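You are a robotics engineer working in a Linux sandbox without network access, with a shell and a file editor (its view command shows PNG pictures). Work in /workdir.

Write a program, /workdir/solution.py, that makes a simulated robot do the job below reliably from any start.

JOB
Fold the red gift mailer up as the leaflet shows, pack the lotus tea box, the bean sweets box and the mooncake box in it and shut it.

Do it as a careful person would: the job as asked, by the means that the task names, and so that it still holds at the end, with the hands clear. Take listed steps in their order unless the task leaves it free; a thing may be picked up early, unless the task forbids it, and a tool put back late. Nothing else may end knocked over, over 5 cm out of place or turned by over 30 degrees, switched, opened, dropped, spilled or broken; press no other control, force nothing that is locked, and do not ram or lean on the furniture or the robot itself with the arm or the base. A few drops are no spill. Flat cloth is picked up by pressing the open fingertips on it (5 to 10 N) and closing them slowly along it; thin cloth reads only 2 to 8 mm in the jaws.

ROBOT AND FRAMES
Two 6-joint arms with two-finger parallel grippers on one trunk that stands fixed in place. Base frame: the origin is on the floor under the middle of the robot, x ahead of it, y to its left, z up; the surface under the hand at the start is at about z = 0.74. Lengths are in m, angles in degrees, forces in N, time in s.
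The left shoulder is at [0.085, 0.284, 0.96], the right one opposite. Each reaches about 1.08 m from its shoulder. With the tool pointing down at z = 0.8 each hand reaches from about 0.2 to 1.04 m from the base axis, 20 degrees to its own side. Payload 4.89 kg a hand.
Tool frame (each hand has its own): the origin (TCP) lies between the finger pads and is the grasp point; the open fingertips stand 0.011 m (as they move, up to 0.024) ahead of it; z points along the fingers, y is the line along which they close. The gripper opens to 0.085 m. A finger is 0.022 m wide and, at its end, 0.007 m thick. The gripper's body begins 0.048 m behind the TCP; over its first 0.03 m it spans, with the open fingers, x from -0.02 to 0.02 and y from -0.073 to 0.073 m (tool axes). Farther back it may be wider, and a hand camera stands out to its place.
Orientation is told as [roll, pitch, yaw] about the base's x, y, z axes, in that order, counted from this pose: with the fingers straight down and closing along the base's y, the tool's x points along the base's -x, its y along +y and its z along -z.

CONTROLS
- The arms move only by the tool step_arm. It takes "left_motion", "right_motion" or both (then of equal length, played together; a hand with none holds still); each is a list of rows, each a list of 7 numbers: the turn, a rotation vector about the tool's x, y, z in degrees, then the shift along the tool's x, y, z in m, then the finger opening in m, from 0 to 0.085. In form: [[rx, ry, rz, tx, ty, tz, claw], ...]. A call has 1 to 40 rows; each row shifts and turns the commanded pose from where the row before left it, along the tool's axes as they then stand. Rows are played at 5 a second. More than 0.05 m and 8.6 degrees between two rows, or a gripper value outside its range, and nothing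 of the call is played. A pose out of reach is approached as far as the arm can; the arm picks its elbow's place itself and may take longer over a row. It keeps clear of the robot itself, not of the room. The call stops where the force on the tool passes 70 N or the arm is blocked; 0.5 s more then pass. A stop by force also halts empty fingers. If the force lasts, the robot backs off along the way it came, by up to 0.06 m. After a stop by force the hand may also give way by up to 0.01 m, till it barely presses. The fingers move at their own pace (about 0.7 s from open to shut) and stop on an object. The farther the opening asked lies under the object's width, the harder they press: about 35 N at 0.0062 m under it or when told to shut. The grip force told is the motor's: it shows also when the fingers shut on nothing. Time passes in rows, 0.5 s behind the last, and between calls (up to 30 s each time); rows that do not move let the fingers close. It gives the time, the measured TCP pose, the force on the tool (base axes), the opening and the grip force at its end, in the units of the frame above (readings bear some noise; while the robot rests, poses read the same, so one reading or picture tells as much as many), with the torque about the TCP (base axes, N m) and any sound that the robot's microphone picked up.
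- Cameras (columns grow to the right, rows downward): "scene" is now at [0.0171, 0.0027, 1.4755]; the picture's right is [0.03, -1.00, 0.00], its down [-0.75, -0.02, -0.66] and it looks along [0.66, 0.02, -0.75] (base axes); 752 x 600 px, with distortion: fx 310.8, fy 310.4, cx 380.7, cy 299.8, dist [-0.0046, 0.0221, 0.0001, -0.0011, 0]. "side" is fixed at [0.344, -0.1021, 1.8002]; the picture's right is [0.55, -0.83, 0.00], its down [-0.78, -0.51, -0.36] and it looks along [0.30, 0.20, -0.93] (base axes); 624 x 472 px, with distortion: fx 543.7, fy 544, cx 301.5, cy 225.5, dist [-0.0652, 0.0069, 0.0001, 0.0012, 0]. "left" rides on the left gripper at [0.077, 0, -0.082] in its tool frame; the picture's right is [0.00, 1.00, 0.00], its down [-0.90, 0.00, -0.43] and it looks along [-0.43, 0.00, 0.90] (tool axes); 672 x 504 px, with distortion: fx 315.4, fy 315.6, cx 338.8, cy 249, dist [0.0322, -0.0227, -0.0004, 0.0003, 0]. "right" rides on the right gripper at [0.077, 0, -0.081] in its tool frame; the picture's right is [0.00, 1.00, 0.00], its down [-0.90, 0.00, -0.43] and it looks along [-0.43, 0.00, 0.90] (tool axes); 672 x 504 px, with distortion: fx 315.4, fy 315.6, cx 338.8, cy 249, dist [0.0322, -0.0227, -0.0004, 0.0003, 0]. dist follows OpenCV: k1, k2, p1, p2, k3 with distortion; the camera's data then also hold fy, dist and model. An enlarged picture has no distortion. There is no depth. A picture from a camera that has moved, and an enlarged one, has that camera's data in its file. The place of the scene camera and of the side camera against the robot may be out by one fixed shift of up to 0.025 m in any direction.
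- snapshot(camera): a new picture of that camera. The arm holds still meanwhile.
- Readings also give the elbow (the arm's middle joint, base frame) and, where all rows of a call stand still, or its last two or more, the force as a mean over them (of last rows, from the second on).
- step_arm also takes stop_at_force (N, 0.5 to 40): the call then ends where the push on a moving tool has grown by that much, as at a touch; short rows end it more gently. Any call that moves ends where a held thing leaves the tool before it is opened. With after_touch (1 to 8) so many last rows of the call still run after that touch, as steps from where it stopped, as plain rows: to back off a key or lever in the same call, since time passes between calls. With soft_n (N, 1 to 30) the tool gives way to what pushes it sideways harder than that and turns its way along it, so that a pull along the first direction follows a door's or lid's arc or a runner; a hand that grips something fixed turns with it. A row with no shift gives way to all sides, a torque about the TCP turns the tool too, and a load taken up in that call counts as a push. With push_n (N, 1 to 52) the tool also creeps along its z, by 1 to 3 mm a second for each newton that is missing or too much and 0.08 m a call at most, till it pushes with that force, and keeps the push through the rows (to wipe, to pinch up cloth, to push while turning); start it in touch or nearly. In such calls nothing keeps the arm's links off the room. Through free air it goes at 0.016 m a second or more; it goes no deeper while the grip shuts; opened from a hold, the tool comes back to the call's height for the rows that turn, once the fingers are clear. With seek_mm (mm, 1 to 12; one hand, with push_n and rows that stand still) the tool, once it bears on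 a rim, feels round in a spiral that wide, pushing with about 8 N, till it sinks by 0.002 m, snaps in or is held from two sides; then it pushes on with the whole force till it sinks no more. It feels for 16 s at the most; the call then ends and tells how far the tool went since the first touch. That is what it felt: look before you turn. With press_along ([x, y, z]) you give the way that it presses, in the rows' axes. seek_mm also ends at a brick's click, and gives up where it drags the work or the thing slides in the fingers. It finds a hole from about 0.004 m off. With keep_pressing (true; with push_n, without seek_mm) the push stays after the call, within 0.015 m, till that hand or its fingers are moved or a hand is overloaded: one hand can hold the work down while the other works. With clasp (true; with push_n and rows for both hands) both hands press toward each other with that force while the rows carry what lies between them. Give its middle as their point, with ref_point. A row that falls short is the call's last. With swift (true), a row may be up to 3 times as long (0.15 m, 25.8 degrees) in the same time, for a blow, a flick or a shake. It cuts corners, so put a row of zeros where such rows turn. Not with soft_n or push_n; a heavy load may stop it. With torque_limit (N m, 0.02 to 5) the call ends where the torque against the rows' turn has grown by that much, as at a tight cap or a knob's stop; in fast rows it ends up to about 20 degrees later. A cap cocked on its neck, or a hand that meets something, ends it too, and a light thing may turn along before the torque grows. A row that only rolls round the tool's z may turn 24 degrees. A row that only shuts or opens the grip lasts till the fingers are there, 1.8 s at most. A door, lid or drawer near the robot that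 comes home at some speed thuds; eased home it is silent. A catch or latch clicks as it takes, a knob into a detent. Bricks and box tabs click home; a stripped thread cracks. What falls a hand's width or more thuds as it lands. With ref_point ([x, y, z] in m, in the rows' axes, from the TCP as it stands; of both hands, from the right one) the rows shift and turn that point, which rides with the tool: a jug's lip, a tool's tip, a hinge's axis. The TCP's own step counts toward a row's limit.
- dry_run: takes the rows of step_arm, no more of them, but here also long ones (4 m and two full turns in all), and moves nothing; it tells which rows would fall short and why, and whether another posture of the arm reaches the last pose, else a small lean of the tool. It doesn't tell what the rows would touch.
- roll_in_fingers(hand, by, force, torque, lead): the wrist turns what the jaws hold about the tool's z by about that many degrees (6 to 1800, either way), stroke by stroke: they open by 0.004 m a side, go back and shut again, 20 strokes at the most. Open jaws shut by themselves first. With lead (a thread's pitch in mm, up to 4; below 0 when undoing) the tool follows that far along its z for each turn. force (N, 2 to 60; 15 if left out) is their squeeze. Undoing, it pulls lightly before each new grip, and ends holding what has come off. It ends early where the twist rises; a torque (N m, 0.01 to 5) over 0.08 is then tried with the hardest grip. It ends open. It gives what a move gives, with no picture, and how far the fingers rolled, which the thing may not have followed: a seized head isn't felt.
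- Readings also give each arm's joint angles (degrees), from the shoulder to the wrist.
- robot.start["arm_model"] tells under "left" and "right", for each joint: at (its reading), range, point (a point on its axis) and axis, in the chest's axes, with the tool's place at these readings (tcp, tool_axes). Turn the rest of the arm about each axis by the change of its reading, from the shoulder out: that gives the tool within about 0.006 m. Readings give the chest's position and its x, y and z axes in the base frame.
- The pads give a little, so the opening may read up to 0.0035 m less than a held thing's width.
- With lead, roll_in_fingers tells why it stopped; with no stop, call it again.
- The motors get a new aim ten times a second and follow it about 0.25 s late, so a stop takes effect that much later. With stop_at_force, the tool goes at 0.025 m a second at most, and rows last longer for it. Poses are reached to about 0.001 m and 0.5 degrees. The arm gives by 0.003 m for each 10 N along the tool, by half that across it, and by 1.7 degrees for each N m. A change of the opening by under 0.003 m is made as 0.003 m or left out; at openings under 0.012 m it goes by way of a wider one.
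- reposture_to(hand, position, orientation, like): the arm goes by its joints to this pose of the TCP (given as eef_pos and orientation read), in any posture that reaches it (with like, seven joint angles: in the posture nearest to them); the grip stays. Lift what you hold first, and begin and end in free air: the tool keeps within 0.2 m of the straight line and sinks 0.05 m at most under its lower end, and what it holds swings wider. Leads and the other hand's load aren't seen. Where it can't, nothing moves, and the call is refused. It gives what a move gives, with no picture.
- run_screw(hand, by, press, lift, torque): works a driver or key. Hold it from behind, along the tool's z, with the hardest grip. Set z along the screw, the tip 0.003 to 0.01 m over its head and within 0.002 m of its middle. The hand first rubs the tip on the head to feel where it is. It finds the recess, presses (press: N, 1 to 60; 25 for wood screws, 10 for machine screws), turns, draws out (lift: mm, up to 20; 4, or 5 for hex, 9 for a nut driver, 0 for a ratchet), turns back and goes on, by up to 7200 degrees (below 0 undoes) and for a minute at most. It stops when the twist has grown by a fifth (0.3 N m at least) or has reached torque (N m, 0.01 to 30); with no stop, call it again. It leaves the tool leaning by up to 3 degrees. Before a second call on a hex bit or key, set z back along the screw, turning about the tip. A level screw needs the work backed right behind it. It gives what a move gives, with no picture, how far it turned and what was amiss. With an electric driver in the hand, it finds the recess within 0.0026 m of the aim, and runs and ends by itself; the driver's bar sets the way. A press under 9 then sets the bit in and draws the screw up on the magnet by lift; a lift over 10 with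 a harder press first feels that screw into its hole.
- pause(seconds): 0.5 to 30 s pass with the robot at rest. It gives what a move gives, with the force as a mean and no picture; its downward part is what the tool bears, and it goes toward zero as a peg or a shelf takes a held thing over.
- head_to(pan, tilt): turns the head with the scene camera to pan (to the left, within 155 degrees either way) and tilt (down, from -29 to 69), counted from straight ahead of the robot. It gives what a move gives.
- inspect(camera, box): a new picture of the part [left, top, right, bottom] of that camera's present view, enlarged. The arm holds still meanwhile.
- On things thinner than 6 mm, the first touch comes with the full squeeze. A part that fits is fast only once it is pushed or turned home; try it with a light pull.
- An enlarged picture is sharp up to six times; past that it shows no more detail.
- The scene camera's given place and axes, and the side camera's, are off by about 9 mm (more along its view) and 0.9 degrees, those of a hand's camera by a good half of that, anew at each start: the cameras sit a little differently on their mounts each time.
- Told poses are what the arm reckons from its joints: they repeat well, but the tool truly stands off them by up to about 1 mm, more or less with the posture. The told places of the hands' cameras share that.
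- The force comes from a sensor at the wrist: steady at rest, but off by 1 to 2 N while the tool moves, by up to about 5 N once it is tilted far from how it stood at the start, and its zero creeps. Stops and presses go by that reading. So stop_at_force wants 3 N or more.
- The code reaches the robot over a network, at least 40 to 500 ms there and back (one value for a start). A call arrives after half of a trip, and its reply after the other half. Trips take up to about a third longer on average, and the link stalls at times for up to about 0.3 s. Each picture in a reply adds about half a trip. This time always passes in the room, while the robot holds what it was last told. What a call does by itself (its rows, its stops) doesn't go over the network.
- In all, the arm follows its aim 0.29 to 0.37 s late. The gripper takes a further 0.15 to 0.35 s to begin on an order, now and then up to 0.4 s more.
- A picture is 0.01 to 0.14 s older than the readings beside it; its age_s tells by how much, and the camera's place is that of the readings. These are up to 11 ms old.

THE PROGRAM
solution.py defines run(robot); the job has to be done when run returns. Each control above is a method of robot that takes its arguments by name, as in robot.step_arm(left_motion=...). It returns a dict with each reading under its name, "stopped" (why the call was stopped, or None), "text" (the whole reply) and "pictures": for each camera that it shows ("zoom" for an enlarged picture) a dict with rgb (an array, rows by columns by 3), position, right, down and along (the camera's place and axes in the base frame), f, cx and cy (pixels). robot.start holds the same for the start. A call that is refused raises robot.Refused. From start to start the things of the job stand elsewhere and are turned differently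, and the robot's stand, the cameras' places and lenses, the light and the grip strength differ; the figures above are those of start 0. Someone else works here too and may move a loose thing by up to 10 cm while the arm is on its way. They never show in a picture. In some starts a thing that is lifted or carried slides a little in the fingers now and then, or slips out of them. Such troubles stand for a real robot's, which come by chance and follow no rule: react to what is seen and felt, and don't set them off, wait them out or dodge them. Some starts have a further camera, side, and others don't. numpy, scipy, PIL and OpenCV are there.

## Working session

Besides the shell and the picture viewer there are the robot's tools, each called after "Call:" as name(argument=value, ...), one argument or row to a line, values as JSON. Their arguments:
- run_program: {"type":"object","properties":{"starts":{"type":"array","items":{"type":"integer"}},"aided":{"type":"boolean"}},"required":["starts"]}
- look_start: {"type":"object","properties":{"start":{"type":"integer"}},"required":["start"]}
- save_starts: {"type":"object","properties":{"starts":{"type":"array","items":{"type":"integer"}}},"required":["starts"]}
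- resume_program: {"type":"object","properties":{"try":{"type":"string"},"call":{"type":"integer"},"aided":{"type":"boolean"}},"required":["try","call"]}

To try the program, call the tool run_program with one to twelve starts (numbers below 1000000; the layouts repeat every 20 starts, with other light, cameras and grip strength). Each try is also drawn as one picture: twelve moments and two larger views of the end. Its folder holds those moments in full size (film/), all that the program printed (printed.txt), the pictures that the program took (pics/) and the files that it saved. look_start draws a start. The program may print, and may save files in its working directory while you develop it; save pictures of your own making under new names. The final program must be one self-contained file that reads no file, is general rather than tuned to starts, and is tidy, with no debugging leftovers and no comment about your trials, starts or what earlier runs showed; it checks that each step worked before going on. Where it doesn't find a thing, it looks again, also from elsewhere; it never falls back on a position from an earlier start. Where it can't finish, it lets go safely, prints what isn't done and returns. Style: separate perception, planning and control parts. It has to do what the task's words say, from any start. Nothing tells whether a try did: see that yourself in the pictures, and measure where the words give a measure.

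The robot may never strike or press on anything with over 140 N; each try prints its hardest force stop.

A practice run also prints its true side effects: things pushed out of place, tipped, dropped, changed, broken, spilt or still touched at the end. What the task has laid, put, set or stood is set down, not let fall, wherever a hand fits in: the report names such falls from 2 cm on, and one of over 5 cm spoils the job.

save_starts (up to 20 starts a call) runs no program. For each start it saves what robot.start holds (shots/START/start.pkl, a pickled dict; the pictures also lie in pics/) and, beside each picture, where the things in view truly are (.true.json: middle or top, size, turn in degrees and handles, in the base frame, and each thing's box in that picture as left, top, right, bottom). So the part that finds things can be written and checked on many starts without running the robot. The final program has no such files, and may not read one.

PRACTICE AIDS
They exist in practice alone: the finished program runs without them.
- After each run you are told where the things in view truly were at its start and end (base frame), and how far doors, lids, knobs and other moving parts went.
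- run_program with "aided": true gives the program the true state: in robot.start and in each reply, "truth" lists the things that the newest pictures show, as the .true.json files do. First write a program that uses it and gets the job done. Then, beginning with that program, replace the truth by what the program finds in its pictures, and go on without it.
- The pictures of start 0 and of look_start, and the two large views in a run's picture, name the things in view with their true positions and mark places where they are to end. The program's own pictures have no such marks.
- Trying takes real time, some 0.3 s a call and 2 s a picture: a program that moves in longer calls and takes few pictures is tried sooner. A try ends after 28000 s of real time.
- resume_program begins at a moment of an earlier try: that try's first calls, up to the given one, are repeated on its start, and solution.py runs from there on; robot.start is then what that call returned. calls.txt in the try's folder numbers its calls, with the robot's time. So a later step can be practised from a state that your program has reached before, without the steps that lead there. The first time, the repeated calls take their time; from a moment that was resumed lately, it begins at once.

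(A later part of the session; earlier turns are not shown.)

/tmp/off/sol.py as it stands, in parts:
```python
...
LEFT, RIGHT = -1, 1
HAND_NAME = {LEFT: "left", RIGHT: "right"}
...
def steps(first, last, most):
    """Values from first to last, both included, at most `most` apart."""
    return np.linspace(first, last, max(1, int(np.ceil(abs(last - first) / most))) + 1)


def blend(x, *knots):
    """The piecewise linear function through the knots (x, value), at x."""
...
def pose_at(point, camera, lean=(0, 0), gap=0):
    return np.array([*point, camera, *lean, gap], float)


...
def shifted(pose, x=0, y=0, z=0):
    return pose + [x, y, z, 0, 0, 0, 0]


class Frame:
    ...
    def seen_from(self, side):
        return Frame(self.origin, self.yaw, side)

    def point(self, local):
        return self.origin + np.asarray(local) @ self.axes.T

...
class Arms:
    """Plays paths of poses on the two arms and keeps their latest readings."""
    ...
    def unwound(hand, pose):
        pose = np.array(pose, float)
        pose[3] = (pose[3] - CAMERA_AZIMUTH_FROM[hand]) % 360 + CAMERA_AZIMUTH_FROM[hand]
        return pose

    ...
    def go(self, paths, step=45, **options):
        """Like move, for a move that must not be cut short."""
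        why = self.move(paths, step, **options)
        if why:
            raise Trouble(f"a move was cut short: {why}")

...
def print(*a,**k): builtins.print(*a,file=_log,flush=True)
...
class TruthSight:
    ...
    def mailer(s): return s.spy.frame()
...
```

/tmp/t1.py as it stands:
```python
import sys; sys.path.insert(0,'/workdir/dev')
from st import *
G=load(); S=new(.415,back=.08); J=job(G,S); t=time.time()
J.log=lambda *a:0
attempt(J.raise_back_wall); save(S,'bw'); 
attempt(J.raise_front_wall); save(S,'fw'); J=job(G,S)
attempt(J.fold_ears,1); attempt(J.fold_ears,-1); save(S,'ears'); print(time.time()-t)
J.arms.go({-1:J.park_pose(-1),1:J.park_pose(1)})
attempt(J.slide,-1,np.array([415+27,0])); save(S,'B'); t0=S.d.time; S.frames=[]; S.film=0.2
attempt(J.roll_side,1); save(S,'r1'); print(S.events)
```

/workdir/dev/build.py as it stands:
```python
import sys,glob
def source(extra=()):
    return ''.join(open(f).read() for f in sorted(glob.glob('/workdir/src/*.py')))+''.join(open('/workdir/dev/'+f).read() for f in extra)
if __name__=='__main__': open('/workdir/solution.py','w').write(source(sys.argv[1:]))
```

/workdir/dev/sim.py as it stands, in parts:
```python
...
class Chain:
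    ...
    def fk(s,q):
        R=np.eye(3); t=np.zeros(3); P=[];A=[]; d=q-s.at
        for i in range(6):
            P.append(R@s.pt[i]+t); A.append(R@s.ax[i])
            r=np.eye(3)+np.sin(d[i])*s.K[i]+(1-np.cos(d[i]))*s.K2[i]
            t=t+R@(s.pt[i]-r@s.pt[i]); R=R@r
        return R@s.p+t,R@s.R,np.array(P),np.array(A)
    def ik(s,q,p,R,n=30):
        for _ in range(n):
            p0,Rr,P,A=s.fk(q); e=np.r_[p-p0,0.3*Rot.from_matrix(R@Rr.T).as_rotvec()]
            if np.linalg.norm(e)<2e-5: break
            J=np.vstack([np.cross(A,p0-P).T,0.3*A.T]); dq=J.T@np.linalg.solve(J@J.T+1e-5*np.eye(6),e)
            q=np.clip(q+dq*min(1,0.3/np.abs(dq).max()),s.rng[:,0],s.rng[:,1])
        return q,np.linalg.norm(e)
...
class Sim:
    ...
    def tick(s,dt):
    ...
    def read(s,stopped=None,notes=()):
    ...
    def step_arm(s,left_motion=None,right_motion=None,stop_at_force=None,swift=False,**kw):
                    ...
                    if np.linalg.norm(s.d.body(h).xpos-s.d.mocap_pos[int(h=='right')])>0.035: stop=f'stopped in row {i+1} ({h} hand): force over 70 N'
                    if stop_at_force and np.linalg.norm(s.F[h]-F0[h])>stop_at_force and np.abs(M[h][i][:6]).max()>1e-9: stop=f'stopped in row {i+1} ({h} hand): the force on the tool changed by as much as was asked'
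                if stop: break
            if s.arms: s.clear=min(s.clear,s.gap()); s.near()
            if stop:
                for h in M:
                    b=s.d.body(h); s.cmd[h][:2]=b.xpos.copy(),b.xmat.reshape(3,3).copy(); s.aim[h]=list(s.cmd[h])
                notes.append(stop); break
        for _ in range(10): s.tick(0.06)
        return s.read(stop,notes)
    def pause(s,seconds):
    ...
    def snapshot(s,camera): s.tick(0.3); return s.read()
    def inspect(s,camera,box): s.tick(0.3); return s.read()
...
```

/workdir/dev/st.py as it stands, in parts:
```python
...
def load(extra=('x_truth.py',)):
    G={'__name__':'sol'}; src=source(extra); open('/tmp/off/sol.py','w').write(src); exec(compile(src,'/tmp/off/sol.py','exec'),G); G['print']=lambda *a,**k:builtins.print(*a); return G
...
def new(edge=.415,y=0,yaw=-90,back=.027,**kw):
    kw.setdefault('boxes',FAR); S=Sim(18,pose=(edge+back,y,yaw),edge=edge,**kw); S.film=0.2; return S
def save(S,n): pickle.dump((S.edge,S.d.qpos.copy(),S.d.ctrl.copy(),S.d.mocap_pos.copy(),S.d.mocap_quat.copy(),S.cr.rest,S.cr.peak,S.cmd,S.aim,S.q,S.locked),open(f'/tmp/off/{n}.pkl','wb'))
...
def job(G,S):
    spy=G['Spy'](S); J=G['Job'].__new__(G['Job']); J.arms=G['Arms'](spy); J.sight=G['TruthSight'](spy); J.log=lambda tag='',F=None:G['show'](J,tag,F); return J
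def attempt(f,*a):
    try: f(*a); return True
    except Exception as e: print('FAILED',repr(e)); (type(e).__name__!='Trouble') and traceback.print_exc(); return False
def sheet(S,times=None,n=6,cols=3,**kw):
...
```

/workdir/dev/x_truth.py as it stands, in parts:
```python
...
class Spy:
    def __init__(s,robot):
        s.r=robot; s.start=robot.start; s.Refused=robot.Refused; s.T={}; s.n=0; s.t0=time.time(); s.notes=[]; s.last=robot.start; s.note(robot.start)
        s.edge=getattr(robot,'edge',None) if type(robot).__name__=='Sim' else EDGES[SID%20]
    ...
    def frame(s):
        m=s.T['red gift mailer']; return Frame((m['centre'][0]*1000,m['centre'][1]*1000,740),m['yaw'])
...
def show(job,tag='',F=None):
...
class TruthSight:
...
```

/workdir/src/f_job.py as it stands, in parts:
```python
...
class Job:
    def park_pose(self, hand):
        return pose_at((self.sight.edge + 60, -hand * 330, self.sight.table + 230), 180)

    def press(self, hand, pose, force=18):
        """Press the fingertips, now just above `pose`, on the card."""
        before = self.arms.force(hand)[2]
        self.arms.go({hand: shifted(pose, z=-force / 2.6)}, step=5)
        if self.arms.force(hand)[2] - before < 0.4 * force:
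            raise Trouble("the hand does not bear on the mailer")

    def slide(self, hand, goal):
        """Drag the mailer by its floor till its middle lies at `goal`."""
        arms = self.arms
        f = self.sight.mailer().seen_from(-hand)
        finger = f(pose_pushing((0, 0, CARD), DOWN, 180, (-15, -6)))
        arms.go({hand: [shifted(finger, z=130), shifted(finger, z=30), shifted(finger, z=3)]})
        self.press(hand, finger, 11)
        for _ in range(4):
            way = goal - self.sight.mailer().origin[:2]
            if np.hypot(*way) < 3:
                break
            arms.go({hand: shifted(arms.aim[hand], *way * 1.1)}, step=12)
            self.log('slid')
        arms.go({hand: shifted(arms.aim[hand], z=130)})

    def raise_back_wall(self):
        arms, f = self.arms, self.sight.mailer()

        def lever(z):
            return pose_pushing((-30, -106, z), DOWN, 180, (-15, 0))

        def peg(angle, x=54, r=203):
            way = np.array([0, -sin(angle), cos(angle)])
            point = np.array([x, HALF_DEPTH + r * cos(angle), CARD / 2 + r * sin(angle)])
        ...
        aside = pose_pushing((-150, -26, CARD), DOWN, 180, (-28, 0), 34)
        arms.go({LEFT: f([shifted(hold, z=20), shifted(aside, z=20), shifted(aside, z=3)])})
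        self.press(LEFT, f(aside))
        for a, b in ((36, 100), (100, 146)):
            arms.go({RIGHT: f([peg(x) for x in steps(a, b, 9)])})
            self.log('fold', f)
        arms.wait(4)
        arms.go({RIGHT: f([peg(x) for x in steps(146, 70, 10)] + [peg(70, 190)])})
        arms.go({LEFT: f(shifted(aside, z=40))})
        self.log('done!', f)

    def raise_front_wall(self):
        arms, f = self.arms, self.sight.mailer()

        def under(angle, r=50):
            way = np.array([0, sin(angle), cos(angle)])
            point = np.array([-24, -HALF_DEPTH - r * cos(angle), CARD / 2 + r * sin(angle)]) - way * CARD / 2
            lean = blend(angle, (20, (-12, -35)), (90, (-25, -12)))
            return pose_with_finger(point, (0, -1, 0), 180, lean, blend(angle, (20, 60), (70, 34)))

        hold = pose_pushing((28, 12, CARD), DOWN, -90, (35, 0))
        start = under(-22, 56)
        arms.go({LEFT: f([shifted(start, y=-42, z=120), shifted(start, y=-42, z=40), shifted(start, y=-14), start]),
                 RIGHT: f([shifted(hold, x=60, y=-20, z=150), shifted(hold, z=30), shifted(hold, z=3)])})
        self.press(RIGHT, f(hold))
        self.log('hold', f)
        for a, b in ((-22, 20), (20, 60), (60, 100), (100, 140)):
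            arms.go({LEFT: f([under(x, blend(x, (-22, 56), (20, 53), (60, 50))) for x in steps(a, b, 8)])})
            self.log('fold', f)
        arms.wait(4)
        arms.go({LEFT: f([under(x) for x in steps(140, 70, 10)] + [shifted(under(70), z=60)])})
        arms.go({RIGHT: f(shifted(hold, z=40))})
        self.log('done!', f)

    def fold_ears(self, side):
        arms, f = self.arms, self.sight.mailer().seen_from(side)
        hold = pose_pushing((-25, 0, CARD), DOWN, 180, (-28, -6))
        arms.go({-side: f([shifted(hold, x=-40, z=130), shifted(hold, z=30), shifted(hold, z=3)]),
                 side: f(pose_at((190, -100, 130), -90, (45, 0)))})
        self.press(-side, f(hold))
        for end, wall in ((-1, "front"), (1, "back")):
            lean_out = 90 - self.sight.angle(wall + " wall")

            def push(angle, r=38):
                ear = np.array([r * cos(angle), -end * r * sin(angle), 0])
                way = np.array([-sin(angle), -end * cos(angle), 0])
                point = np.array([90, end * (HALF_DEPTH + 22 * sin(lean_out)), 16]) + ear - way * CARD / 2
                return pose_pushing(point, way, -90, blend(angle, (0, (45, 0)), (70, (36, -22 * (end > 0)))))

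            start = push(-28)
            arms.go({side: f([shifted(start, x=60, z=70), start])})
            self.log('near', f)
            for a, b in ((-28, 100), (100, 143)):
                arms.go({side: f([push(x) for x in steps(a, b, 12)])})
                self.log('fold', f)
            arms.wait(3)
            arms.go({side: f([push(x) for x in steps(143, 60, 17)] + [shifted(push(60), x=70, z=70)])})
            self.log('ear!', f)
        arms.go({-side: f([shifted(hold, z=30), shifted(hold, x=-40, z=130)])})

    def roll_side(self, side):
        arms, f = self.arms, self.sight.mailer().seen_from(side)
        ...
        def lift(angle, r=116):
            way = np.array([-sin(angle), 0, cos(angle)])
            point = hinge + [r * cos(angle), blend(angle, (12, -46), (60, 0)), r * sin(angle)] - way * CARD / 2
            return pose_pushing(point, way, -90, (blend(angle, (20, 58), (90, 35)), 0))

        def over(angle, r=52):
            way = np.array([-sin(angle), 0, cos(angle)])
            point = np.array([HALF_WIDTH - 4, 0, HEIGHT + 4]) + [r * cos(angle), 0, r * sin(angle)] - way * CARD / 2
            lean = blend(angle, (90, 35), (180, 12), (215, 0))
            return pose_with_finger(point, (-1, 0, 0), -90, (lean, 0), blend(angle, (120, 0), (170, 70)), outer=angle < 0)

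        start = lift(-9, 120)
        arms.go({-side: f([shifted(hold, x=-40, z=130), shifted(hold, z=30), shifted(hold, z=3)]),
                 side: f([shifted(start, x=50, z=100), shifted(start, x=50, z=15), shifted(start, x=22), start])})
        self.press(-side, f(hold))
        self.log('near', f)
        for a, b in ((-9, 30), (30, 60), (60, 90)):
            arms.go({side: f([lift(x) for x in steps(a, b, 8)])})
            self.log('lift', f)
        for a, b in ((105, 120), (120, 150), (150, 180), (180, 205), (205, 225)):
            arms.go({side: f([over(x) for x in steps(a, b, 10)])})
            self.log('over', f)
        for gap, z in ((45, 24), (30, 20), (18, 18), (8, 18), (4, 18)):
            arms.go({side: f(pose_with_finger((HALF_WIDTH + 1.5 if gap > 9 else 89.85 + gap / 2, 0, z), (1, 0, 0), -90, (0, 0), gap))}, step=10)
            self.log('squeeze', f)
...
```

```bash
cd /workdir/src
python3 - <<'E'
s=open('../dev/sim.py').read()
s=s.replace("        for _ in range(10): s.tick(0.06)\n","        Fs=[]\n        for _ in range(12): s.tick(0.05); Fs.append(s.F)\n        s.F={h:np.mean([f[h] for f in Fs[6:]],0) for h in s.F}\n")
open('../dev/sim.py','w').write(s)
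s=open('../dev/st.py').read()
s=s.replace("print('FAILED',repr(e));","print('FAILED',repr(e),f.__self__.arms.robot.notes);")
open('../dev/st.py','w').write(s)
E
cat > /tmp/reach.py <<'E'
import sys; sys.path.insert(0,'/workdir/dev')
from st import *
G=load(); S=new(.415); C=S.ch['right']
def ok(p):
    q=C.at.copy(); p0,R0_,_,_=C.fk(q); R=G['tool_axes'](p); t=G['tcp_of'](p)/1000
    a=G['pose_at']((613,-167,963),-180); p=G['Arms'].unwound(1,p)
    for u in np.linspace(0,1,8)[1:]:
        x=a+(p-a)*u; q,e=C.ik(q,G['tcp_of'](x)/1000,G['tool_axes'](x))
    return np.degrees(q),e
for name,loc in (('lift',G['pose_at']((212,-46,-15),-90,(58,0))),('lift45',G['pose_at']((212,-46,-15),-90,(45,0))),('ear',G['pose_at']((177,-91,86),-90,(45,0))),('hold',G['pose_at']((25,0,5),0,(28,-6)))):
    print(name)
    for x in (352,380,410,440,470,500,580):
        print(x,[ (lambda r:f'{r[0][2]:.0f}/{r[0][1]:.0f}' if r[1]<1e-3 else '---')(ok(G['Frame']((x,y,740),-90)(loc))) for y in (-100,0,60,120,180,240)])
E
python3 /tmp/reach.py; python3 /tmp/t1.py 2>&1| cut -c1-320 | head -5
```

```text
lift
352 ['155/27', '161/33', '162/42', '159/52', '152/57', '144/58']
380 ['151/28', '157/33', '158/39', '155/48', '149/54', '141/56']
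410 ['147/29', '152/32', '153/38', '151/45', '146/51', '138/54']
440 ['143/30', '148/33', '149/38', '147/44', '142/49', '135/53']
470 ['139/31', '143/34', '144/38', '142/43', '138/48', '132/52']
500 ['135/33', '139/35', '139/38', '138/43', '134/48', '128/51']
580 ['123/37', '126/39', '127/41', '125/45', '122/48', '117/52']
lift45
352 ['160/17', '---', '163/35', '158/41', '152/44', '144/45']
380 ['156/19', '160/26', '158/33', '154/38', '148/42', '141/44']
410 ['152/21', '155/26', '154/32', '150/37', '145/40', '138/43']
440 ['148/23', '150/27', '149/32', '146/36', '141/40', '135/43']
470 ['143/25', '146/29', '145/32', '142/36', '137/40', '131/43']
500 ['139/27', '141/30', '140/33', '137/37', '133/40', '127/43']
580 ['126/32', '128/34', '127/37', '125/39', '121/42', '116/45']
ear
352 ['161/-33', '---', '---', '161/8', '154/18', '146/23']
380 ['158/-23', '162/-18', '162/-5', '158/9', '151/18', '143/23']
410 ['155/-15', '158/-10', '158/0', '154/11', '148/18', '140/24']
440 ['152/-8', '154/-3', '153/4', '150/13', '144/19', '137/25']
470 ['148/-2', '150/2', '149/8', '146/15', '141/21', '134/26']
500 ['144/2', '146/6', '145/11', '142/17', '137/22', '130/27']
580 ['132/13', '134/15', '133/19', '130/23', '126/27', '120/31']
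hold
352 ['154/23', '143/28', '136/31', '128/34', '119/38', '110/41']
380 ['150/23', '140/29', '133/32', '125/35', '117/38', '108/42']
410 ['146/24', '137/29', '130/33', '122/36', '114/39', '105/43']
440 ['142/25', '133/30', '126/34', '119/37', '111/40', '102/44']
470 ['137/27', '129/32', '123/35', '115/38', '108/42', '99/46']
500 ['133/28', '125/33', '119/36', '112/39', '104/43', '95/47']
580 ['121/33', '113/37', '108/40', '101/44', '93/47', '85/52']
FAILED Trouble('the hand does not bear on the mailer') ['GAP -57 left_cyl right_palm', 'TOUCH rlink/fw:1.2 rcyl/rlw:0.6 rcyl/lid:1.0', 'NEAR rcyl/rlw:0 rcyl/lid:0 lcam/lid:2 lcam/llw:6', 'GAP -36 arm4 arm5']
FAILED Trouble('a move was cut short: out of reach') ['GAP -57 left_cyl right_palm', 'TOUCH rlink/fw:1.2 rcyl/rlw:0.6 rcyl/lid:1.0', 'NEAR rcyl/rlw:0 rcyl/lid:0 lcam/lid:2 lcam/llw:6', 'GAP -36 arm4 arm5', 'left hand out of reach row 13 by 0.005 q=[93.0, 97.0, 2.0, 79.0, 134.0, -122.0]', 'right hand out of reach row 14
4.015296220779419
Traceback (most recent call last):
  File "/tmp/t1.py", line 8, in <module>
```

```bash
cd /workdir/src
python3 - <<'E'
s=open('f_job.py').read()
a=s.index("    def park_pose"); b=s.index("    def press")
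s=s[:a]+'''    def stand_by(self):
        f = self.sight.mailer()
        self.arms.go({hand: f.seen_from(hand)(pose_at((170, -40, 170), -90, (25, 0))) for hand in HAND_NAME})

'''+s[b:]
s=s.replace("arms.go({LEFT: f(shifted(aside, z=40))})\n","arms.go({LEFT: f(shifted(aside, z=40))})\n        self.stand_by()\n")
s=s.replace("arms.go({RIGHT: f(shifted(hold, z=40))})\n","arms.go({LEFT: f(shifted(under(70), x=-60, z=90)), RIGHT: f([shifted(hold, z=30), shifted(hold, x=40, z=100)])})\n        self.stand_by()\n")
s=s.replace("shifted(hold, x=-40, z=130)])})\n\n","shifted(hold, x=-40, y=-20, z=110)])})\n        self.stand_by()\n\n")
s=s.replace("[shifted(hold, x=-40, z=130), ","[shifted(hold, x=-40, y=-20, z=110), ")
s=s.replace("shifted(hold, x=-40, z=130)])})\n        self.log","shifted(hold, x=-40, y=-20, z=110)])})\n        self.stand_by()\n        self.log")
s=s.replace("arms.go({hand: shifted(arms.aim[hand], z=130)})","arms.go({hand: shifted(arms.aim[hand], z=110)})\n        self.stand_by()")
s=s.replace("[shifted(finger, z=130),","[shifted(finger, z=110),").replace("DOWN, 180, (-15, -6))","DOWN, 180, (-15, -10))")
open('f_job.py','w').write(s)
E
cat > /tmp/t1.py <<'E'
import sys; sys.path.insert(0,'/workdir/dev')
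from st import *
G=load(); S=new(.415,back=.08); J=job(G,S); t=time.time()
L=J.log; J.log=lambda tag='',F=None: L(tag,F) if tag.endswith('!') else 0
attempt(J.raise_back_wall); save(S,'bw'); 
attempt(J.raise_front_wall); save(S,'fw')
attempt(J.fold_ears,1); attempt(J.fold_ears,-1); save(S,'ears'); J.log=L
attempt(J.slide,-1,np.array([415+27,0])); save(S,'B'); t0=S.d.time; S.frames=[]; S.film=0.2
attempt(J.roll_side,1); save(S,'r1'); print(S.events)
E
python3 /tmp/t1.py | cut -c1-320
```

```text
#14 done! t34 L -172,-49,169.9 F0,-0,0 | R 168,-58,169.8 F-0,0,0 @67,1,-92 bw74 lid3
#24 done! t60 L -171,-33,169.5 F-0,0,0 | R 169,-40,169.8 F0,-0,-0 @70,0,-93 fw79 bw74 lid3 TOUCH rlink/fw:0.9 TOUCH rlink/fw:1.0
#31 ear! t78 L -25,-0,8.5 F-0,-1,22 | R 189,-34,85.5 F-0,-0,0 @69,1,-93 fw79 bw74 lid3 rfe80 TOUCH lcpl/fw:0.9 NEAR ldrv/fw:4 lcpl/fw:0 TOUCH lcpl/fw:0.3 NEAR ldrv/fw:4 lcpl/fw:0
#36 ear! t90 L -25,-0,8.6 F-0,-0,24 | R 190,36,85.9 F-0,-0,-0 @70,2,-92 fw79 bw74 lid3 rfe79 rbe79 TOUCH rcpl/rlw:7.8 NEAR rcpl/rlw:6 TOUCH rcpl/rlw:4.8 lcpl/lid:0.6 NEAR rdrv/rlw:2 rcpl/rlw:2 ldrv/lid:1 lcpl/lid:0 TOUCH rlink/rfe:2.2
#45 ear! t112 L 189,-33,85.1 F-0,-0,-0 | R -25,0,8.6 F-0,-0,24 @70,2,-92 fw79 bw74 lid3 rfe80 rbe79 lfe80 TOUCH rcpl/fw:1.5 NEAR rdrv/fw:4 rcpl/fw:0 TOUCH rcpl/fw:0.2 NEAR rdrv/fw:4 rcpl/fw:0
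#50 ear! t125 L 190,36,85.8 F0,-0,0 | R -25,0,8.7 F-0,0,25 @71,1,-93 fw79 bw75 lid3 rfe80 rbe79 lfe80 lbe79 TOUCH lcpl/llw:5.0 TOUCH lcpl/llw:5.0 rcpl/lid:1.4 NEAR ldrv/llw:2 lcpl/llw:0 rdrv/lid:1 rcpl/lid:0 TOUCH llink/lfe:0.4 NEAR rcpl/lid:5 TOUCH llink/lfe:0.8
#55 slid t136 L 0,-2,6.8 F-0,4,13 | R 166,3,169.8 F-0,0,-0 @26,-0,-92  NEAR lcpl/fw:4 NEAR lcpl/fw:3
#59 near t147 L -25,2,8.5 F-0,-1,29 | R 211,-46,-24.6 F0,0,-0 @26,3,-92  NEAR rbody/table:2 NEAR rbody/table:2
#60 lift t148 L -25,2,8.5 F-0,-1,20 | R 198,-29,51.6 F2,0,-0 @26,4,-93 row20 rwt11 riw10 NEAR rbody/table:2
#61 lift t150 L -25,2,8.5 F-0,-1,23 | R 159,-0,98.1 F1,-0,-0 @26,4,-92 row50 rwt9 riw8
#62 lift t152 L -25,2,8.5 F-1,-2,27 | R 101,0,117.9 F1,-0,1 @26,4,-93 rfe87 rbe86 row79
#63 over t153 L -25,2,8.5 F-0,-1,25 | R 65,-0,112.7 F1,-1,2 @26,4,-93 rfe91 rbe92 row90 rwt18 riw15
#64 over t155 L -25,2,8.4 F-1,-1,27 | R 65,-0,87.2 F0,-1,2 w42 @26,4,-93 rfe89 rbe90 row89 rwt42 riw20
#65 over t156 L -25,2,8.5 F0,-1,25 | R 72,-1,61.9 F-1,-1,3 w70 @26,4,-93 rfe87 rbe86 row81 rwt67 riw32
#66 over t158 L -25,2,8.6 F0,-1,25 | R 74,-1,45.2 F-6,-4,5 w71 @25,4,-93 row84 rwt34 riw86
#67 over t159 L -25,2,8.6 F1,-1,25 | R 86,-0,31.5 F-3,-1,2 w70 @25,4,-93 rfe89 rbe89 row88 rwt50 riw90
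#68 squeeze t161 L -25,2,8.6 F1,-1,23 | R 72,-0,24.7 F-1,-1,3 w45 @25,3,-93 riw94
#69 squeeze t162 L -25,2,8.6 F1,-1,24 | R 78,-0,21.3 F-5,-2,4 w31 @25,3,-93 rwt48 riw108
#70 squeeze t162 L -25,2,8.6 F1,-2,26 | R 84,-0,18.8 F-8,-2,4 w19 @24,3,-93 bw77 rwt53 riw117
#71 squeeze t163 L -24,2,8.6 F2,-1,25 | R 88,0,17.7 F-5,-0,-0 w10 @24,2,-93 fw81 row90 rwt58 riw121
#72 squeeze t164 L -24,2,8.6 F10,-2,26 | R 89,0,18.5 F-13,0,1 w9 @24,2,-93 bw82 NEAR lcpl/fw:6
#75 rolled! t172 L -172,-40,170.3 F-0,0,-0 | R 168,-42,169.6 F-0,-0,0 @24,2,-92 fw79 bw74 lid3 rfe80 rbe79 row49 rwt31 riw67 lfe80 lbe79 NEAR lcpl/fw:5
[]
```

```bash
cd /workdir/src
python3 - <<'E'
s=open('f_job.py').read()
s=s.replace("blend(angle, (0, (45, 0)), (70, (36, -22 * (end > 0))))","blend(angle, (-5, (48, 0)), (45, (40, -22 * (end > 0))))")
s=s.replace("[push(x) for x in steps(143, 60, 17)] + [shifted(push(60), x=70, z=70)]","[push(x) for x in steps(143, 62, 17)] + [shifted(push(62), x=25, y=end * 8, z=25), shifted(push(62), x=80, z=80)]")
s=s.replace("(-28, -6))","(-28, -3))")
s=s.replace("(blend(angle, (20, 58), (90, 35)), 0)","(blend(angle, (20, 52), (90, 35)), 0)").replace("start = lift(-9, 120)","start = lift(-6, 120)").replace("((-9, 30),","((-6, 30),")
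s=s.replace('''    def raise_back_wall(self):''','''    def overhang(self, hand, local, by, y):
        """Slide the mailer till its point `local` stands out `by` over the table's edge."""
        f = self.sight.mailer()
        self.slide(hand, np.array([self.sight.edge - by - (f.point(local) - f.origin)[0], y]))

    def raise_back_wall(self):''')
open('f_job.py','w').write(s)
s=open('../dev/x_truth.py').read()
s+='''
import pickle
def shoot(J,tag,cams=('left','right','zoom')):
    s=J.arms.robot
    if type(s.r).__name__=='Sim': return
    P={}
    for c in cams:
        if c=='zoom':
            k=s.start['pictures']['scene'] if 'scene' in s.start.get('pictures',{}) else s.snapshot(camera='scene')['pictures']['scene']
            q=(s.frame().point((0,20,50))/1000-k['position'])@np.array([k['right'],k['down'],k['along']]).T; u,v=k['cx']+k['f']*q[0]/q[2],k['cy']+k['f']*q[1]/q[2]
            P[c]=s.inspect(camera='scene',box=[int(u-100),int(v-80),int(u+100),int(v+80)])['pictures']['zoom']
        else: P[c]=s.snapshot(camera=c)['pictures'][c]
    pickle.dump(dict(pics=P,truth=dict(s.T),reading={k:v for k,v in s.last.items() if k not in('pictures','truth')}),open(f'look_{s.n:03d}_{tag}.pkl','wb'))
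def devjob(robot):
    spy=Spy(robot); J=Job.__new__(Job); J.arms=Arms(spy); J.sight=TruthSight(spy); J.log=lambda tag='',F=None:show(J,tag,F); return J
'''
open('../dev/x_truth.py','w').write(s)
E
cat > ../dev/x1.py <<'E'
def run(robot):
    J=devjob(robot); old=J.stand_by
    def sb(): old(); shoot(J,'sb'); J.log('standby!')
    J.stand_by=sb
    try:
        J.stand_by()
        J.overhang(LEFT,(0,-119.5,0),40,0)
        J.raise_back_wall(); J.raise_front_wall(); J.fold_ears(RIGHT); J.fold_ears(LEFT)
        J.overhang(LEFT,(212,-51,0),24,30)
        shoot(J,'pre',('right',))
        J.roll_side(RIGHT)
    except Trouble as e: J.log('TROUBLE '+str(e))
E
cd /workdir; python3 dev/build.py x_truth.py x1.py; cat > /tmp/t2.py <<'E'
import sys; sys.path.insert(0,'/workdir/dev')
from st import *
G=load(('x_truth.py',sys.argv[1])); S=Sim(int(sys.argv[2])); S.film=0.2; G['run'](S); print(S.events); save(S,'end')
E
python3 /tmp/t2.py x1.py 18 | grep -E "TOUCH|GAP|TROU|standby" | cut -c1-250
```

```text
#1 standby! t2 L -170,-40,169.9 F-0,-0,-0 | R 170,-40,170.0 F0,-0,0 @204,-25,-83 
#7 standby! t16 L -170,-40,170.0 F-0,-0,0 | R 170,-39,170.1 F0,0,0 @76,1,-84 
#21 standby! t49 L -170,-40,170.0 F-0,-0,-0 | R 170,-39,169.8 F0,-0,0 @61,-1,-86 bw74 lid3 tf0
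#31 standby! t75 L -170,-40,169.7 F-0,-0,0 | R 170,-40,170.2 F0,-0,0 @64,-1,-87 fw79 bw74 lid3 rfe0 lfe0
#35 fold t85 L -25,0,8.2 F-1,0,23 | R 93,-22,16.2 F3,-1,1 @64,-1,-87 fw90 rfe98 TOUCH lcpl/fw:0.1 NEAR lcpl/fw:0
#40 fold t98 L -25,0,8.4 F-1,-0,20 | R 91,24,16.0 F3,0,0 @63,-0,-88 bw85 rbe100 TOUCH lcpl/lid:1.6 NEAR rdrv/rlw:4 rcpl/rlw:2 ldrv/lid:1 lcpl/lid:0
#45 standby! t110 L -170,-40,170.0 F-0,-0,0 | R 170,-40,169.9 F-0,0,-0 @64,1,-87 fw79 bw74 lid3 rfe80 rbe80
#54 fold t133 L 91,24,16.7 F2,0,0 | R -25,0,8.2 F-0,-0,23 @64,-0,-87 bw85 lbe98 TOUCH rcpl/lid:1.6 NEAR ldrv/llw:5 lcpl/llw:3 rdrv/lid:1 rcpl/lid:0
#57 ear! t140 L 199,35,96.3 F0,-0,0 | R -25,0,8.2 F-0,0,24 @64,-0,-88 fw80 bw75 lid3 rfe80 rbe80 lfe80 lbe80 TOUCH llink/lfe:0.8
#59 standby! t145 L -170,-40,170.5 F0,0,0 | R 170,-40,169.6 F-0,0,-0 @64,-0,-88 fw80 bw74 lid3 rfe80 rbe80 lfe80 lbe80
#64 standby! t156 L -170,-40,169.6 F0,0,-0 | R 170,-40,169.5 F0,-0,0 @16,32,-88 fw80 bw74 lid3 rfe80 rbe80 lfe80 lbe80
#67 lift t164 L -25,2,8.2 F-1,-0,21 | R 199,-29,52.6 F4,-1,1 @18,41,-89 row15 rwt14 riw12 TOUCH rfol/riw:38.8
#68 lift t166 L -25,2,8.2 F-1,0,23 | R 159,-0,98.0 F2,-0,0 @18,42,-88 row46 rwt12 riw10 TOUCH rfol/riw:28.3
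#82 standby! t187 L -171,-40,170.2 F0,-0,0 | R 170,-40,170.2 F0,0,0 @18,35,-88 fw80 bw74 lid3 rfe80 rbe80 row49 rwt31 riw66 lfe80 lbe80
```

```bash
cd /workdir; sed -i 's/start = lift(-6, 120)/start = lift(-9, 120)/; s/((-6, 30),/((-9, 30),/' src/f_job.py; python3 dev/build.py x_truth.py x1.py;  python3 /tmp/t2.py x1.py 18 | tail -18 | head -5 | cut -c1-250
```

```text
#64 standby! t156 L -170,-40,169.6 F0,0,-0 | R 170,-40,169.5 F0,-0,0 @16,32,-88 fw80 bw74 lid3 rfe80 rbe80 lfe80 lbe80
#66 near t162 L -25,2,8.3 F0,-1,20 | R 211,-45,-23.4 F-0,0,0 @18,39,-89  NEAR rpalm/table:0
#67 lift t164 L -25,2,8.1 F-1,-0,25 | R 198,-29,52.4 F3,-0,0 @18,40,-89 row19 rwt11 riw10 TOUCH rfol/riw:8.8 NEAR rpalm/table:0
#68 lift t166 L -25,2,8.2 F-1,0,22 | R 159,-0,98.0 F1,0,0 @18,40,-88 row48 riw8
#69 lift t167 L -25,2,8.3 F-0,0,23 | R 101,-0,117.6 F1,-1,0 @18,40,-88 rfe86 rbe85 row77
```

Call:
run_program(
  starts=[18,38],
  aided=true,
)

```text
start 18: the program crashed; ended at 4 s after 4 calls; force stops 0; side effects: none; picture: runs/012_start18/film.png
truly, at the start (base frame, m): red gift mailer middle [0.619, -0.025, 0.741], turned -83.0 degrees; lotus tea box middle [0.548, -0.388, 0.75], turned -63.0 degrees; red gift mailer inside top [0.623, -0.024, 0.743], turned -83.0 degrees; bean sweets box middle [0.614, 0.307, 0.749], turned -77.0 degrees; mooncake box middle [0.768, 0.234, 0.751], turned -139.0 degrees; red gift mailer right inner wall middle [0.642, -0.218, 0.741], turned to 0.0 degrees (shut 90.0, open 0.0); red gift mailer right wall top middle [0.638, -0.184, 0.741], turned to 0.0 degrees (shut 90.0, open 0.0); red gift mailer left inner wall middle [0.597, 0.168, 0.741], turned to 0.0 degrees (shut 90.0, open 0.0); red gift mailer right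 outer wall middle [0.634, -0.149, 0.741], turned to -0.0 degrees (shut 90.0, open 0.0); red gift mailer right front ear middle [0.547, -0.149, 0.741], turned to -0.0 degrees (shut 90.0, open 0.0); red gift mailer left wall top middle [0.601, 0.134, 0.741], turned to 0.0 degrees (shut 90.0, open 0.0); red gift mailer right back ear middle [0.719, -0.129, 0.741], turned to 0.0 degrees (shut 90.0, open 0.0); red gift mailer left outer wall middle [0.605, 0.099, 0.741], turned to -0.0 degrees (shut 90.0, open 0.0); red gift mailer left front ear middle [0.52, 0.079, 0.741], turned to -0.0 degrees (shut 90.0, open 0.0); red gift mailer left back ear middle [0.692, 0.1, 0.741], turned to 0.0 degrees (shut 90.0, open 0.0); red gift mailer right lid wing middle [0.805, -0.109, 0.741], turned to 0.0 degrees (shut 90.0, open 0.0)
truly, at the end (base frame, m): red gift mailer middle [0.619, -0.025, 0.741], turned -83.0 degrees; lotus tea box middle [0.548, -0.388, 0.75], turned -63.0 degrees; red gift mailer inside top [0.623, -0.024, 0.743], turned -83.0 degrees; bean sweets box middle [0.614, 0.307, 0.749], turned -77.0 degrees; mooncake box middle [0.768, 0.234, 0.751], turned -139.0 degrees; red gift mailer right inner wall middle [0.642, -0.218, 0.741], turned to 0.0 degrees (shut 90.0, open 0.0); red gift mailer right wall top middle [0.638, -0.184, 0.741], turned to 0.0 degrees (shut 90.0, open 0.0); red gift mailer left inner wall middle [0.597, 0.168, 0.741], turned to 0.0 degrees (shut 90.0, open 0.0); red gift mailer left wall top middle [0.601, 0.134, 0.741], turned to 0.0 degrees (shut 90.0, open 0.0); red gift mailer right outer wall middle [0.634, -0.149, 0.741], turned to -0.0 degrees (shut 90.0, open 0.0); red gift mailer left outer wall middle [0.605, 0.099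, 0.741], turned to -0.0 degrees (shut 90.0, open 0.0); red gift mailer right front ear middle [0.547, -0.149, 0.741], turned to -0.0 degrees (shut 90.0, open 0.0); red gift mailer left front ear middle [0.52, 0.079, 0.741], turned to -0.0 degrees (shut 90.0, open 0.0); red gift mailer right back ear middle [0.719, -0.129, 0.741], turned to 0.0 degrees (shut 90.0, open 0.0); red gift mailer left back ear middle [0.692, 0.1, 0.741], turned to 0.0 degrees (shut 90.0, open 0.0); red gift mailer front wall middle [0.532, -0.035, 0.741], turned to 0.0 degrees (shut 90.0, open 0.0)
truly, parts that move: red gift mailer right inner wall turns from 90 (shut) to 0 (open) degrees: 0 at the start, 0 to 0 on the way, 0 at the end; red gift mailer right wall top turns from 90 (shut) to 0 (open) degrees: 0 at the start, 0 to 0 on the way, 0 at the end; red gift mailer left inner wall turns from 90 (shut) to 0 (open) degrees: 0 at the start, 0 to 0 on the way, 0 at the end; red gift mailer right outer wall turns from 90 (shut) to 0 (open) degrees: -0 at the start, -0 to -0 on the way, -0 at the end; red gift mailer right front ear turns from 90 (shut) to 0 (open) degrees: -0 at the start, -0 to -0 on the way, -0 at the end; red gift mailer left wall top turns from 90 (shut) to 0 (open) degrees: 0 at the start, 0 to 0 on the way, 0 at the end; red gift mailer right back ear turns from 90 (shut) to 0 (open) degrees: 0 at the start, 0 to 0 on the way, 0 at the end; red gift mailer left outer wall turns from 90 (shut) to 0 (open) degrees: -0 at the start, -0 to -0 on the way, -0 at the end
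Traceback (most recent call last):
  File "solution.py", line 446, in run
    J.stand_by()
    ~~~~~~~~~~^^
  File "solution.py", line 443, in sb
    def sb(): old(); shoot(J,'sb'); J.log('standby!')
                                    ~~~~~^^^^^^^^^^^^
  File "solution.py", line 440, in <lambda>
    spy=Spy(robot); J=Job.__new__(Job); J.arms=Arms(spy); J.sight=TruthSight(spy); J.log=lambda tag='',F=None:show(J,tag,F); return J
                                                                                                              ~~~~^^^^^^^^^
  File "solution.py", line 418, in show
    ch={ab(k):round(v) for k,v in A.items() if abs(v-old.get(k,0))>1.5 or tag.endswith('!') and abs(v)>1.5}; s.old={k:(v if ab(k) in ch else old.get(k,0)) for k,v in A.items()}
                                                     ^^^^^^^
AttributeError: 'function' object has no attribute 'get'

start 38: the program crashed; ended at 2 s after 4 calls; force stops 0; side effects: none; picture: runs/012_start38/film.png
truly, at the start (base frame, m): red gift mailer middle [0.619, -0.025, 0.741], turned -83.0 degrees; lotus tea box middle [0.548, -0.388, 0.75], turned -63.0 degrees; red gift mailer inside top [0.623, -0.025, 0.743], turned -83.0 degrees; bean sweets box middle [0.614, 0.307, 0.749], turned -77.0 degrees; mooncake box middle [0.768, 0.234, 0.751], turned -139.0 degrees; red gift mailer right front ear middle [0.547, -0.149, 0.741], turned to -0.0 degrees (shut 90.0, open 0.0); red gift mailer right outer wall middle [0.634, -0.149, 0.741], turned to -0.0 degrees (shut 90.0, open 0.0); red gift mailer right wall top middle [0.638, -0.184, 0.741], turned to 0.0 degrees (shut 90.0, open 0.0); red gift mailer right inner wall middle [0.642, -0.218, 0.741], turned to 0.0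 degrees (shut 90.0, open 0.0); red gift mailer front wall middle [0.532, -0.035, 0.741], turned to 0.0 degrees (shut 90.0, open 0.0); red gift mailer right back ear middle [0.719, -0.129, 0.741], turned to 0.0 degrees (shut 90.0, open 0.0); red gift mailer left inner wall middle [0.597, 0.168, 0.741], turned to 0.0 degrees (shut 90.0, open 0.0); red gift mailer left wall top middle [0.601, 0.134, 0.741], turned to 0.0 degrees (shut 90.0, open 0.0); red gift mailer back wall middle [0.707, -0.015, 0.741], turned to -0.0 degrees (shut 90.0, open 0.0); red gift mailer left front ear middle [0.52, 0.079, 0.741], turned to -0.0 degrees (shut 90.0, open 0.0); red gift mailer left outer wall middle [0.605, 0.099, 0.741], turned to -0.0 degrees (shut 90.0, open 0.0)
truly, at the end (base frame, m): red gift mailer middle [0.619, -0.025, 0.741], turned -83.0 degrees; lotus tea box middle [0.548, -0.388, 0.75], turned -63.0 degrees; red gift mailer inside top [0.623, -0.025, 0.743], turned -83.0 degrees; bean sweets box middle [0.614, 0.307, 0.749], turned -77.0 degrees; mooncake box middle [0.768, 0.234, 0.751], turned -139.0 degrees; red gift mailer right inner wall middle [0.642, -0.218, 0.741], turned to 0.0 degrees (shut 90.0, open 0.0); red gift mailer right wall top middle [0.638, -0.184, 0.741], turned to 0.0 degrees (shut 90.0, open 0.0); red gift mailer left inner wall middle [0.597, 0.168, 0.741], turned to 0.0 degrees (shut 90.0, open 0.0); red gift mailer left wall top middle [0.601, 0.134, 0.741], turned to 0.0 degrees (shut 90.0, open 0.0); red gift mailer right outer wall middle [0.634, -0.149, 0.741], turned to -0.0 degrees (shut 90.0, open 0.0); red gift mailer left outer wall middle [0.605, 0.099, 0.741], turned to -0.0 degrees (shut 90.0, open 0.0); red gift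 mailer left front ear middle [0.52, 0.079, 0.741], turned to -0.0 degrees (shut 90.0, open 0.0); red gift mailer right front ear middle [0.547, -0.149, 0.741], turned to -0.0 degrees (shut 90.0, open 0.0); red gift mailer right back ear middle [0.719, -0.129, 0.741], turned to 0.0 degrees (shut 90.0, open 0.0); red gift mailer left back ear middle [0.692, 0.099, 0.741], turned to 0.0 degrees (shut 90.0, open 0.0); red gift mailer front wall middle [0.532, -0.035, 0.741], turned to 0.0 degrees (shut 90.0, open 0.0)
truly, parts that move: red gift mailer right front ear turns from 90 (shut) to 0 (open) degrees: -0 at the start, -0 to -0 on the way, -0 at the end; red gift mailer right outer wall turns from 90 (shut) to 0 (open) degrees: -0 at the start, -0 to -0 on the way, -0 at the end; red gift mailer right wall top turns from 90 (shut) to 0 (open) degrees: 0 at the start, 0 to 0 on the way, 0 at the end; red gift mailer right inner wall turns from 90 (shut) to 0 (open) degrees: 0 at the start, 0 to 0 on the way, 0 at the end; red gift mailer front wall turns from 90 (shut) to 0 (open) degrees: 0 at the start, 0 to 0 on the way, 0 at the end; red gift mailer right back ear turns from 90 (shut) to 0 (open) degrees: 0 at the start, 0 to 0 on the way, 0 at the end; red gift mailer left inner wall turns from 90 (shut) to 0 (open) degrees: 0 at the start, 0 to 0 on the way, 0 at the end; red gift mailer left wall top turns from 90 (shut) to 0 (open) degrees: 0 at the start, 0 to 0 on the way, 0 at the end
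Traceback (most recent call last):
  File "solution.py", line 446, in run
    J.stand_by()
    ~~~~~~~~~~^^
  File "solution.py", line 443, in sb
    def sb(): old(); shoot(J,'sb'); J.log('standby!')
                                    ~~~~~^^^^^^^^^^^^
  File "solution.py", line 440, in <lambda>
    spy=Spy(robot); J=Job.__new__(Job); J.arms=Arms(spy); J.sight=TruthSight(spy); J.log=lambda tag='',F=None:show(J,tag,F); return J
                                                                                                              ~~~~^^^^^^^^^
  File "solution.py", line 418, in show
    ch={ab(k):round(v) for k,v in A.items() if abs(v-old.get(k,0))>1.5 or tag.endswith('!') and abs(v)>1.5}; s.old={k:(v if ab(k) in ch else old.get(k,0)) for k,v in A.items()}
                                                     ^^^^^^^
AttributeError: 'function' object has no attribute 'get'
```

```bash
cd /workdir; sed -i 's/s.r=robot; s.start=robot.start;/s.r=robot; s.old={}; s.start=robot.start;/' dev/x_truth.py; python3 dev/build.py x_truth.py x1.py
```

```text
(no output)
```

Call:
run_program(
  starts=[18],
  aided=true,
)

```text
start 18: the program ran to its end; ended at 189 s after 80 calls; force stops 0; side effects: gift box is still touched; picture: runs/013_start18/film.png
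truly, at the start (base frame, m): red gift mailer middle [0.619, -0.025, 0.741], turned -83.0 degrees; lotus tea box middle [0.548, -0.388, 0.75], turned -63.0 degrees; red gift mailer inside top [0.623, -0.024, 0.743], turned -83.0 degrees; bean sweets box middle [0.614, 0.307, 0.749], turned -77.0 degrees; mooncake box middle [0.768, 0.234, 0.751], turned -139.0 degrees; red gift mailer right inner wall middle [0.642, -0.218, 0.741], turned to 0.0 degrees (shut 90.0, open 0.0); red gift mailer right wall top middle [0.638, -0.184, 0.741], turned to 0.0 degrees (shut 90.0, open 0.0); red gift mailer left inner wall middle [0.597, 0.168, 0.741], turned to 0.0 degrees (shut 90.0, open 0.0); red gift mailer right outer wall middle [0.634, -0.149, 0.741], turned to -0.0 degrees (shut 90.0, open 0.0); red gift mailer right front ear middle [0.547, -0.149, 0.741], turned to -0.0 degrees (shut 90.0, open 0.0); red gift mailer left wall top middle [0.601, 0.134, 0.741], turned to 0.0 degrees (shut 90.0, open 0.0); red gift mailer right back ear middle [0.719, -0.129, 0.741], turned to 0.0 degrees (shut 90.0, open 0.0); red gift mailer left outer wall middle [0.605, 0.099, 0.741], turned to -0.0 degrees (shut 90.0, open 0.0); red gift mailer left front ear middle [0.52, 0.079, 0.741], turned to -0.0 degrees (shut 90.0, open 0.0); red gift mailer left back ear middle [0.692, 0.1, 0.741], turned to 0.0 degrees (shut 90.0, open 0.0); red gift mailer right lid wing middle [0.805, -0.109, 0.741], turned to 0.0 degrees (shut 90.0, open 0.0)
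truly, at the end (base frame, m): red gift mailer middle [0.499, 0.0, 0.741], turned -84.0 degrees; lotus tea box middle [0.548, -0.388, 0.75], turned -63.0 degrees; red gift mailer inside top [0.503, 0.001, 0.743], turned -84.0 degrees; bean sweets box middle [0.614, 0.307, 0.749], turned -77.0 degrees; mooncake box middle [0.768, 0.234, 0.751], turned -139.0 degrees; red gift mailer front wall middle [0.434, -0.007, 0.772], turned to 74.3 degrees (shut 90.0, open 0.0); red gift mailer left front ear middle [0.448, 0.088, 0.777], turned to 83.5 degrees (shut 90.0, open 0.0); red gift mailer back wall middle [0.587, 0.01, 0.741], turned to -0.0 degrees (shut 90.0, open 0.0); red gift mailer right front ear middle [0.469, -0.096, 0.777], turned to 84.8 degrees (shut 90.0, open 0.0); red gift mailer left outer wall middle [0.485, 0.124, 0.742], turned to 0.0 degrees (shut 90.0, open 0.0); red gift mailer right outer wall middle [0.513, -0.124, 0.742], turned to 0.0 degrees (shut 90.0, open 0.0); red gift mailer left back ear middle [0.572, 0.124, 0.742], turned to 0.0 degrees (shut 90.0, open 0.0); red gift mailer right back ear middle [0.598, -0.104, 0.742], turned to 0.0 degrees (shut 90.0, open 0.0); red gift mailer left wall top middle [0.481, 0.159, 0.742], turned to 0.0 degrees (shut 90.0, open 0.0); red gift mailer right wall top middle [0.517, -0.159, 0.742], turned to -0.0 degrees (shut 90.0, open 0.0); red gift mailer lid middle [0.672, 0.02, 0.742], turned to 0.0 degrees (shut 90.0, open 0.0)
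truly, parts that move: red gift mailer right inner wall turns from 90 (shut) to 0 (open) degrees: 0 at the start, 0 to 0 on the way, -0 at the end; red gift mailer right wall top turns from 90 (shut) to 0 (open) degrees: 0 at the start, 0 to 0 on the way, -0 at the end; red gift mailer left inner wall turns from 90 (shut) to 0 (open) degrees: 0 at the start, 0 to 0 on the way, 0 at the end; red gift mailer right outer wall turns from 90 (shut) to 0 (open) degrees: -0 at the start, -0 to 0.1 on the way, 0 at the end; red gift mailer right front ear turns from 90 (shut) to 0 (open) degrees: -0 at the start, -2.3 to 147.5 on the way, 84.8 at the end; red gift mailer left wall top turns from 90 (shut) to 0 (open) degrees: 0 at the start, 0 to 0 on the way, 0 at the end; red gift mailer right back ear turns from 90 (shut) to 0 (open) degrees: 0 at the start, 0 to 0 on the way, 0 at the end; red gift mailer left outer wall turns from 90 (shut) to 0 (open) degrees: -0 at the start, -0 to 0.1 on the way, 0 at the end
```

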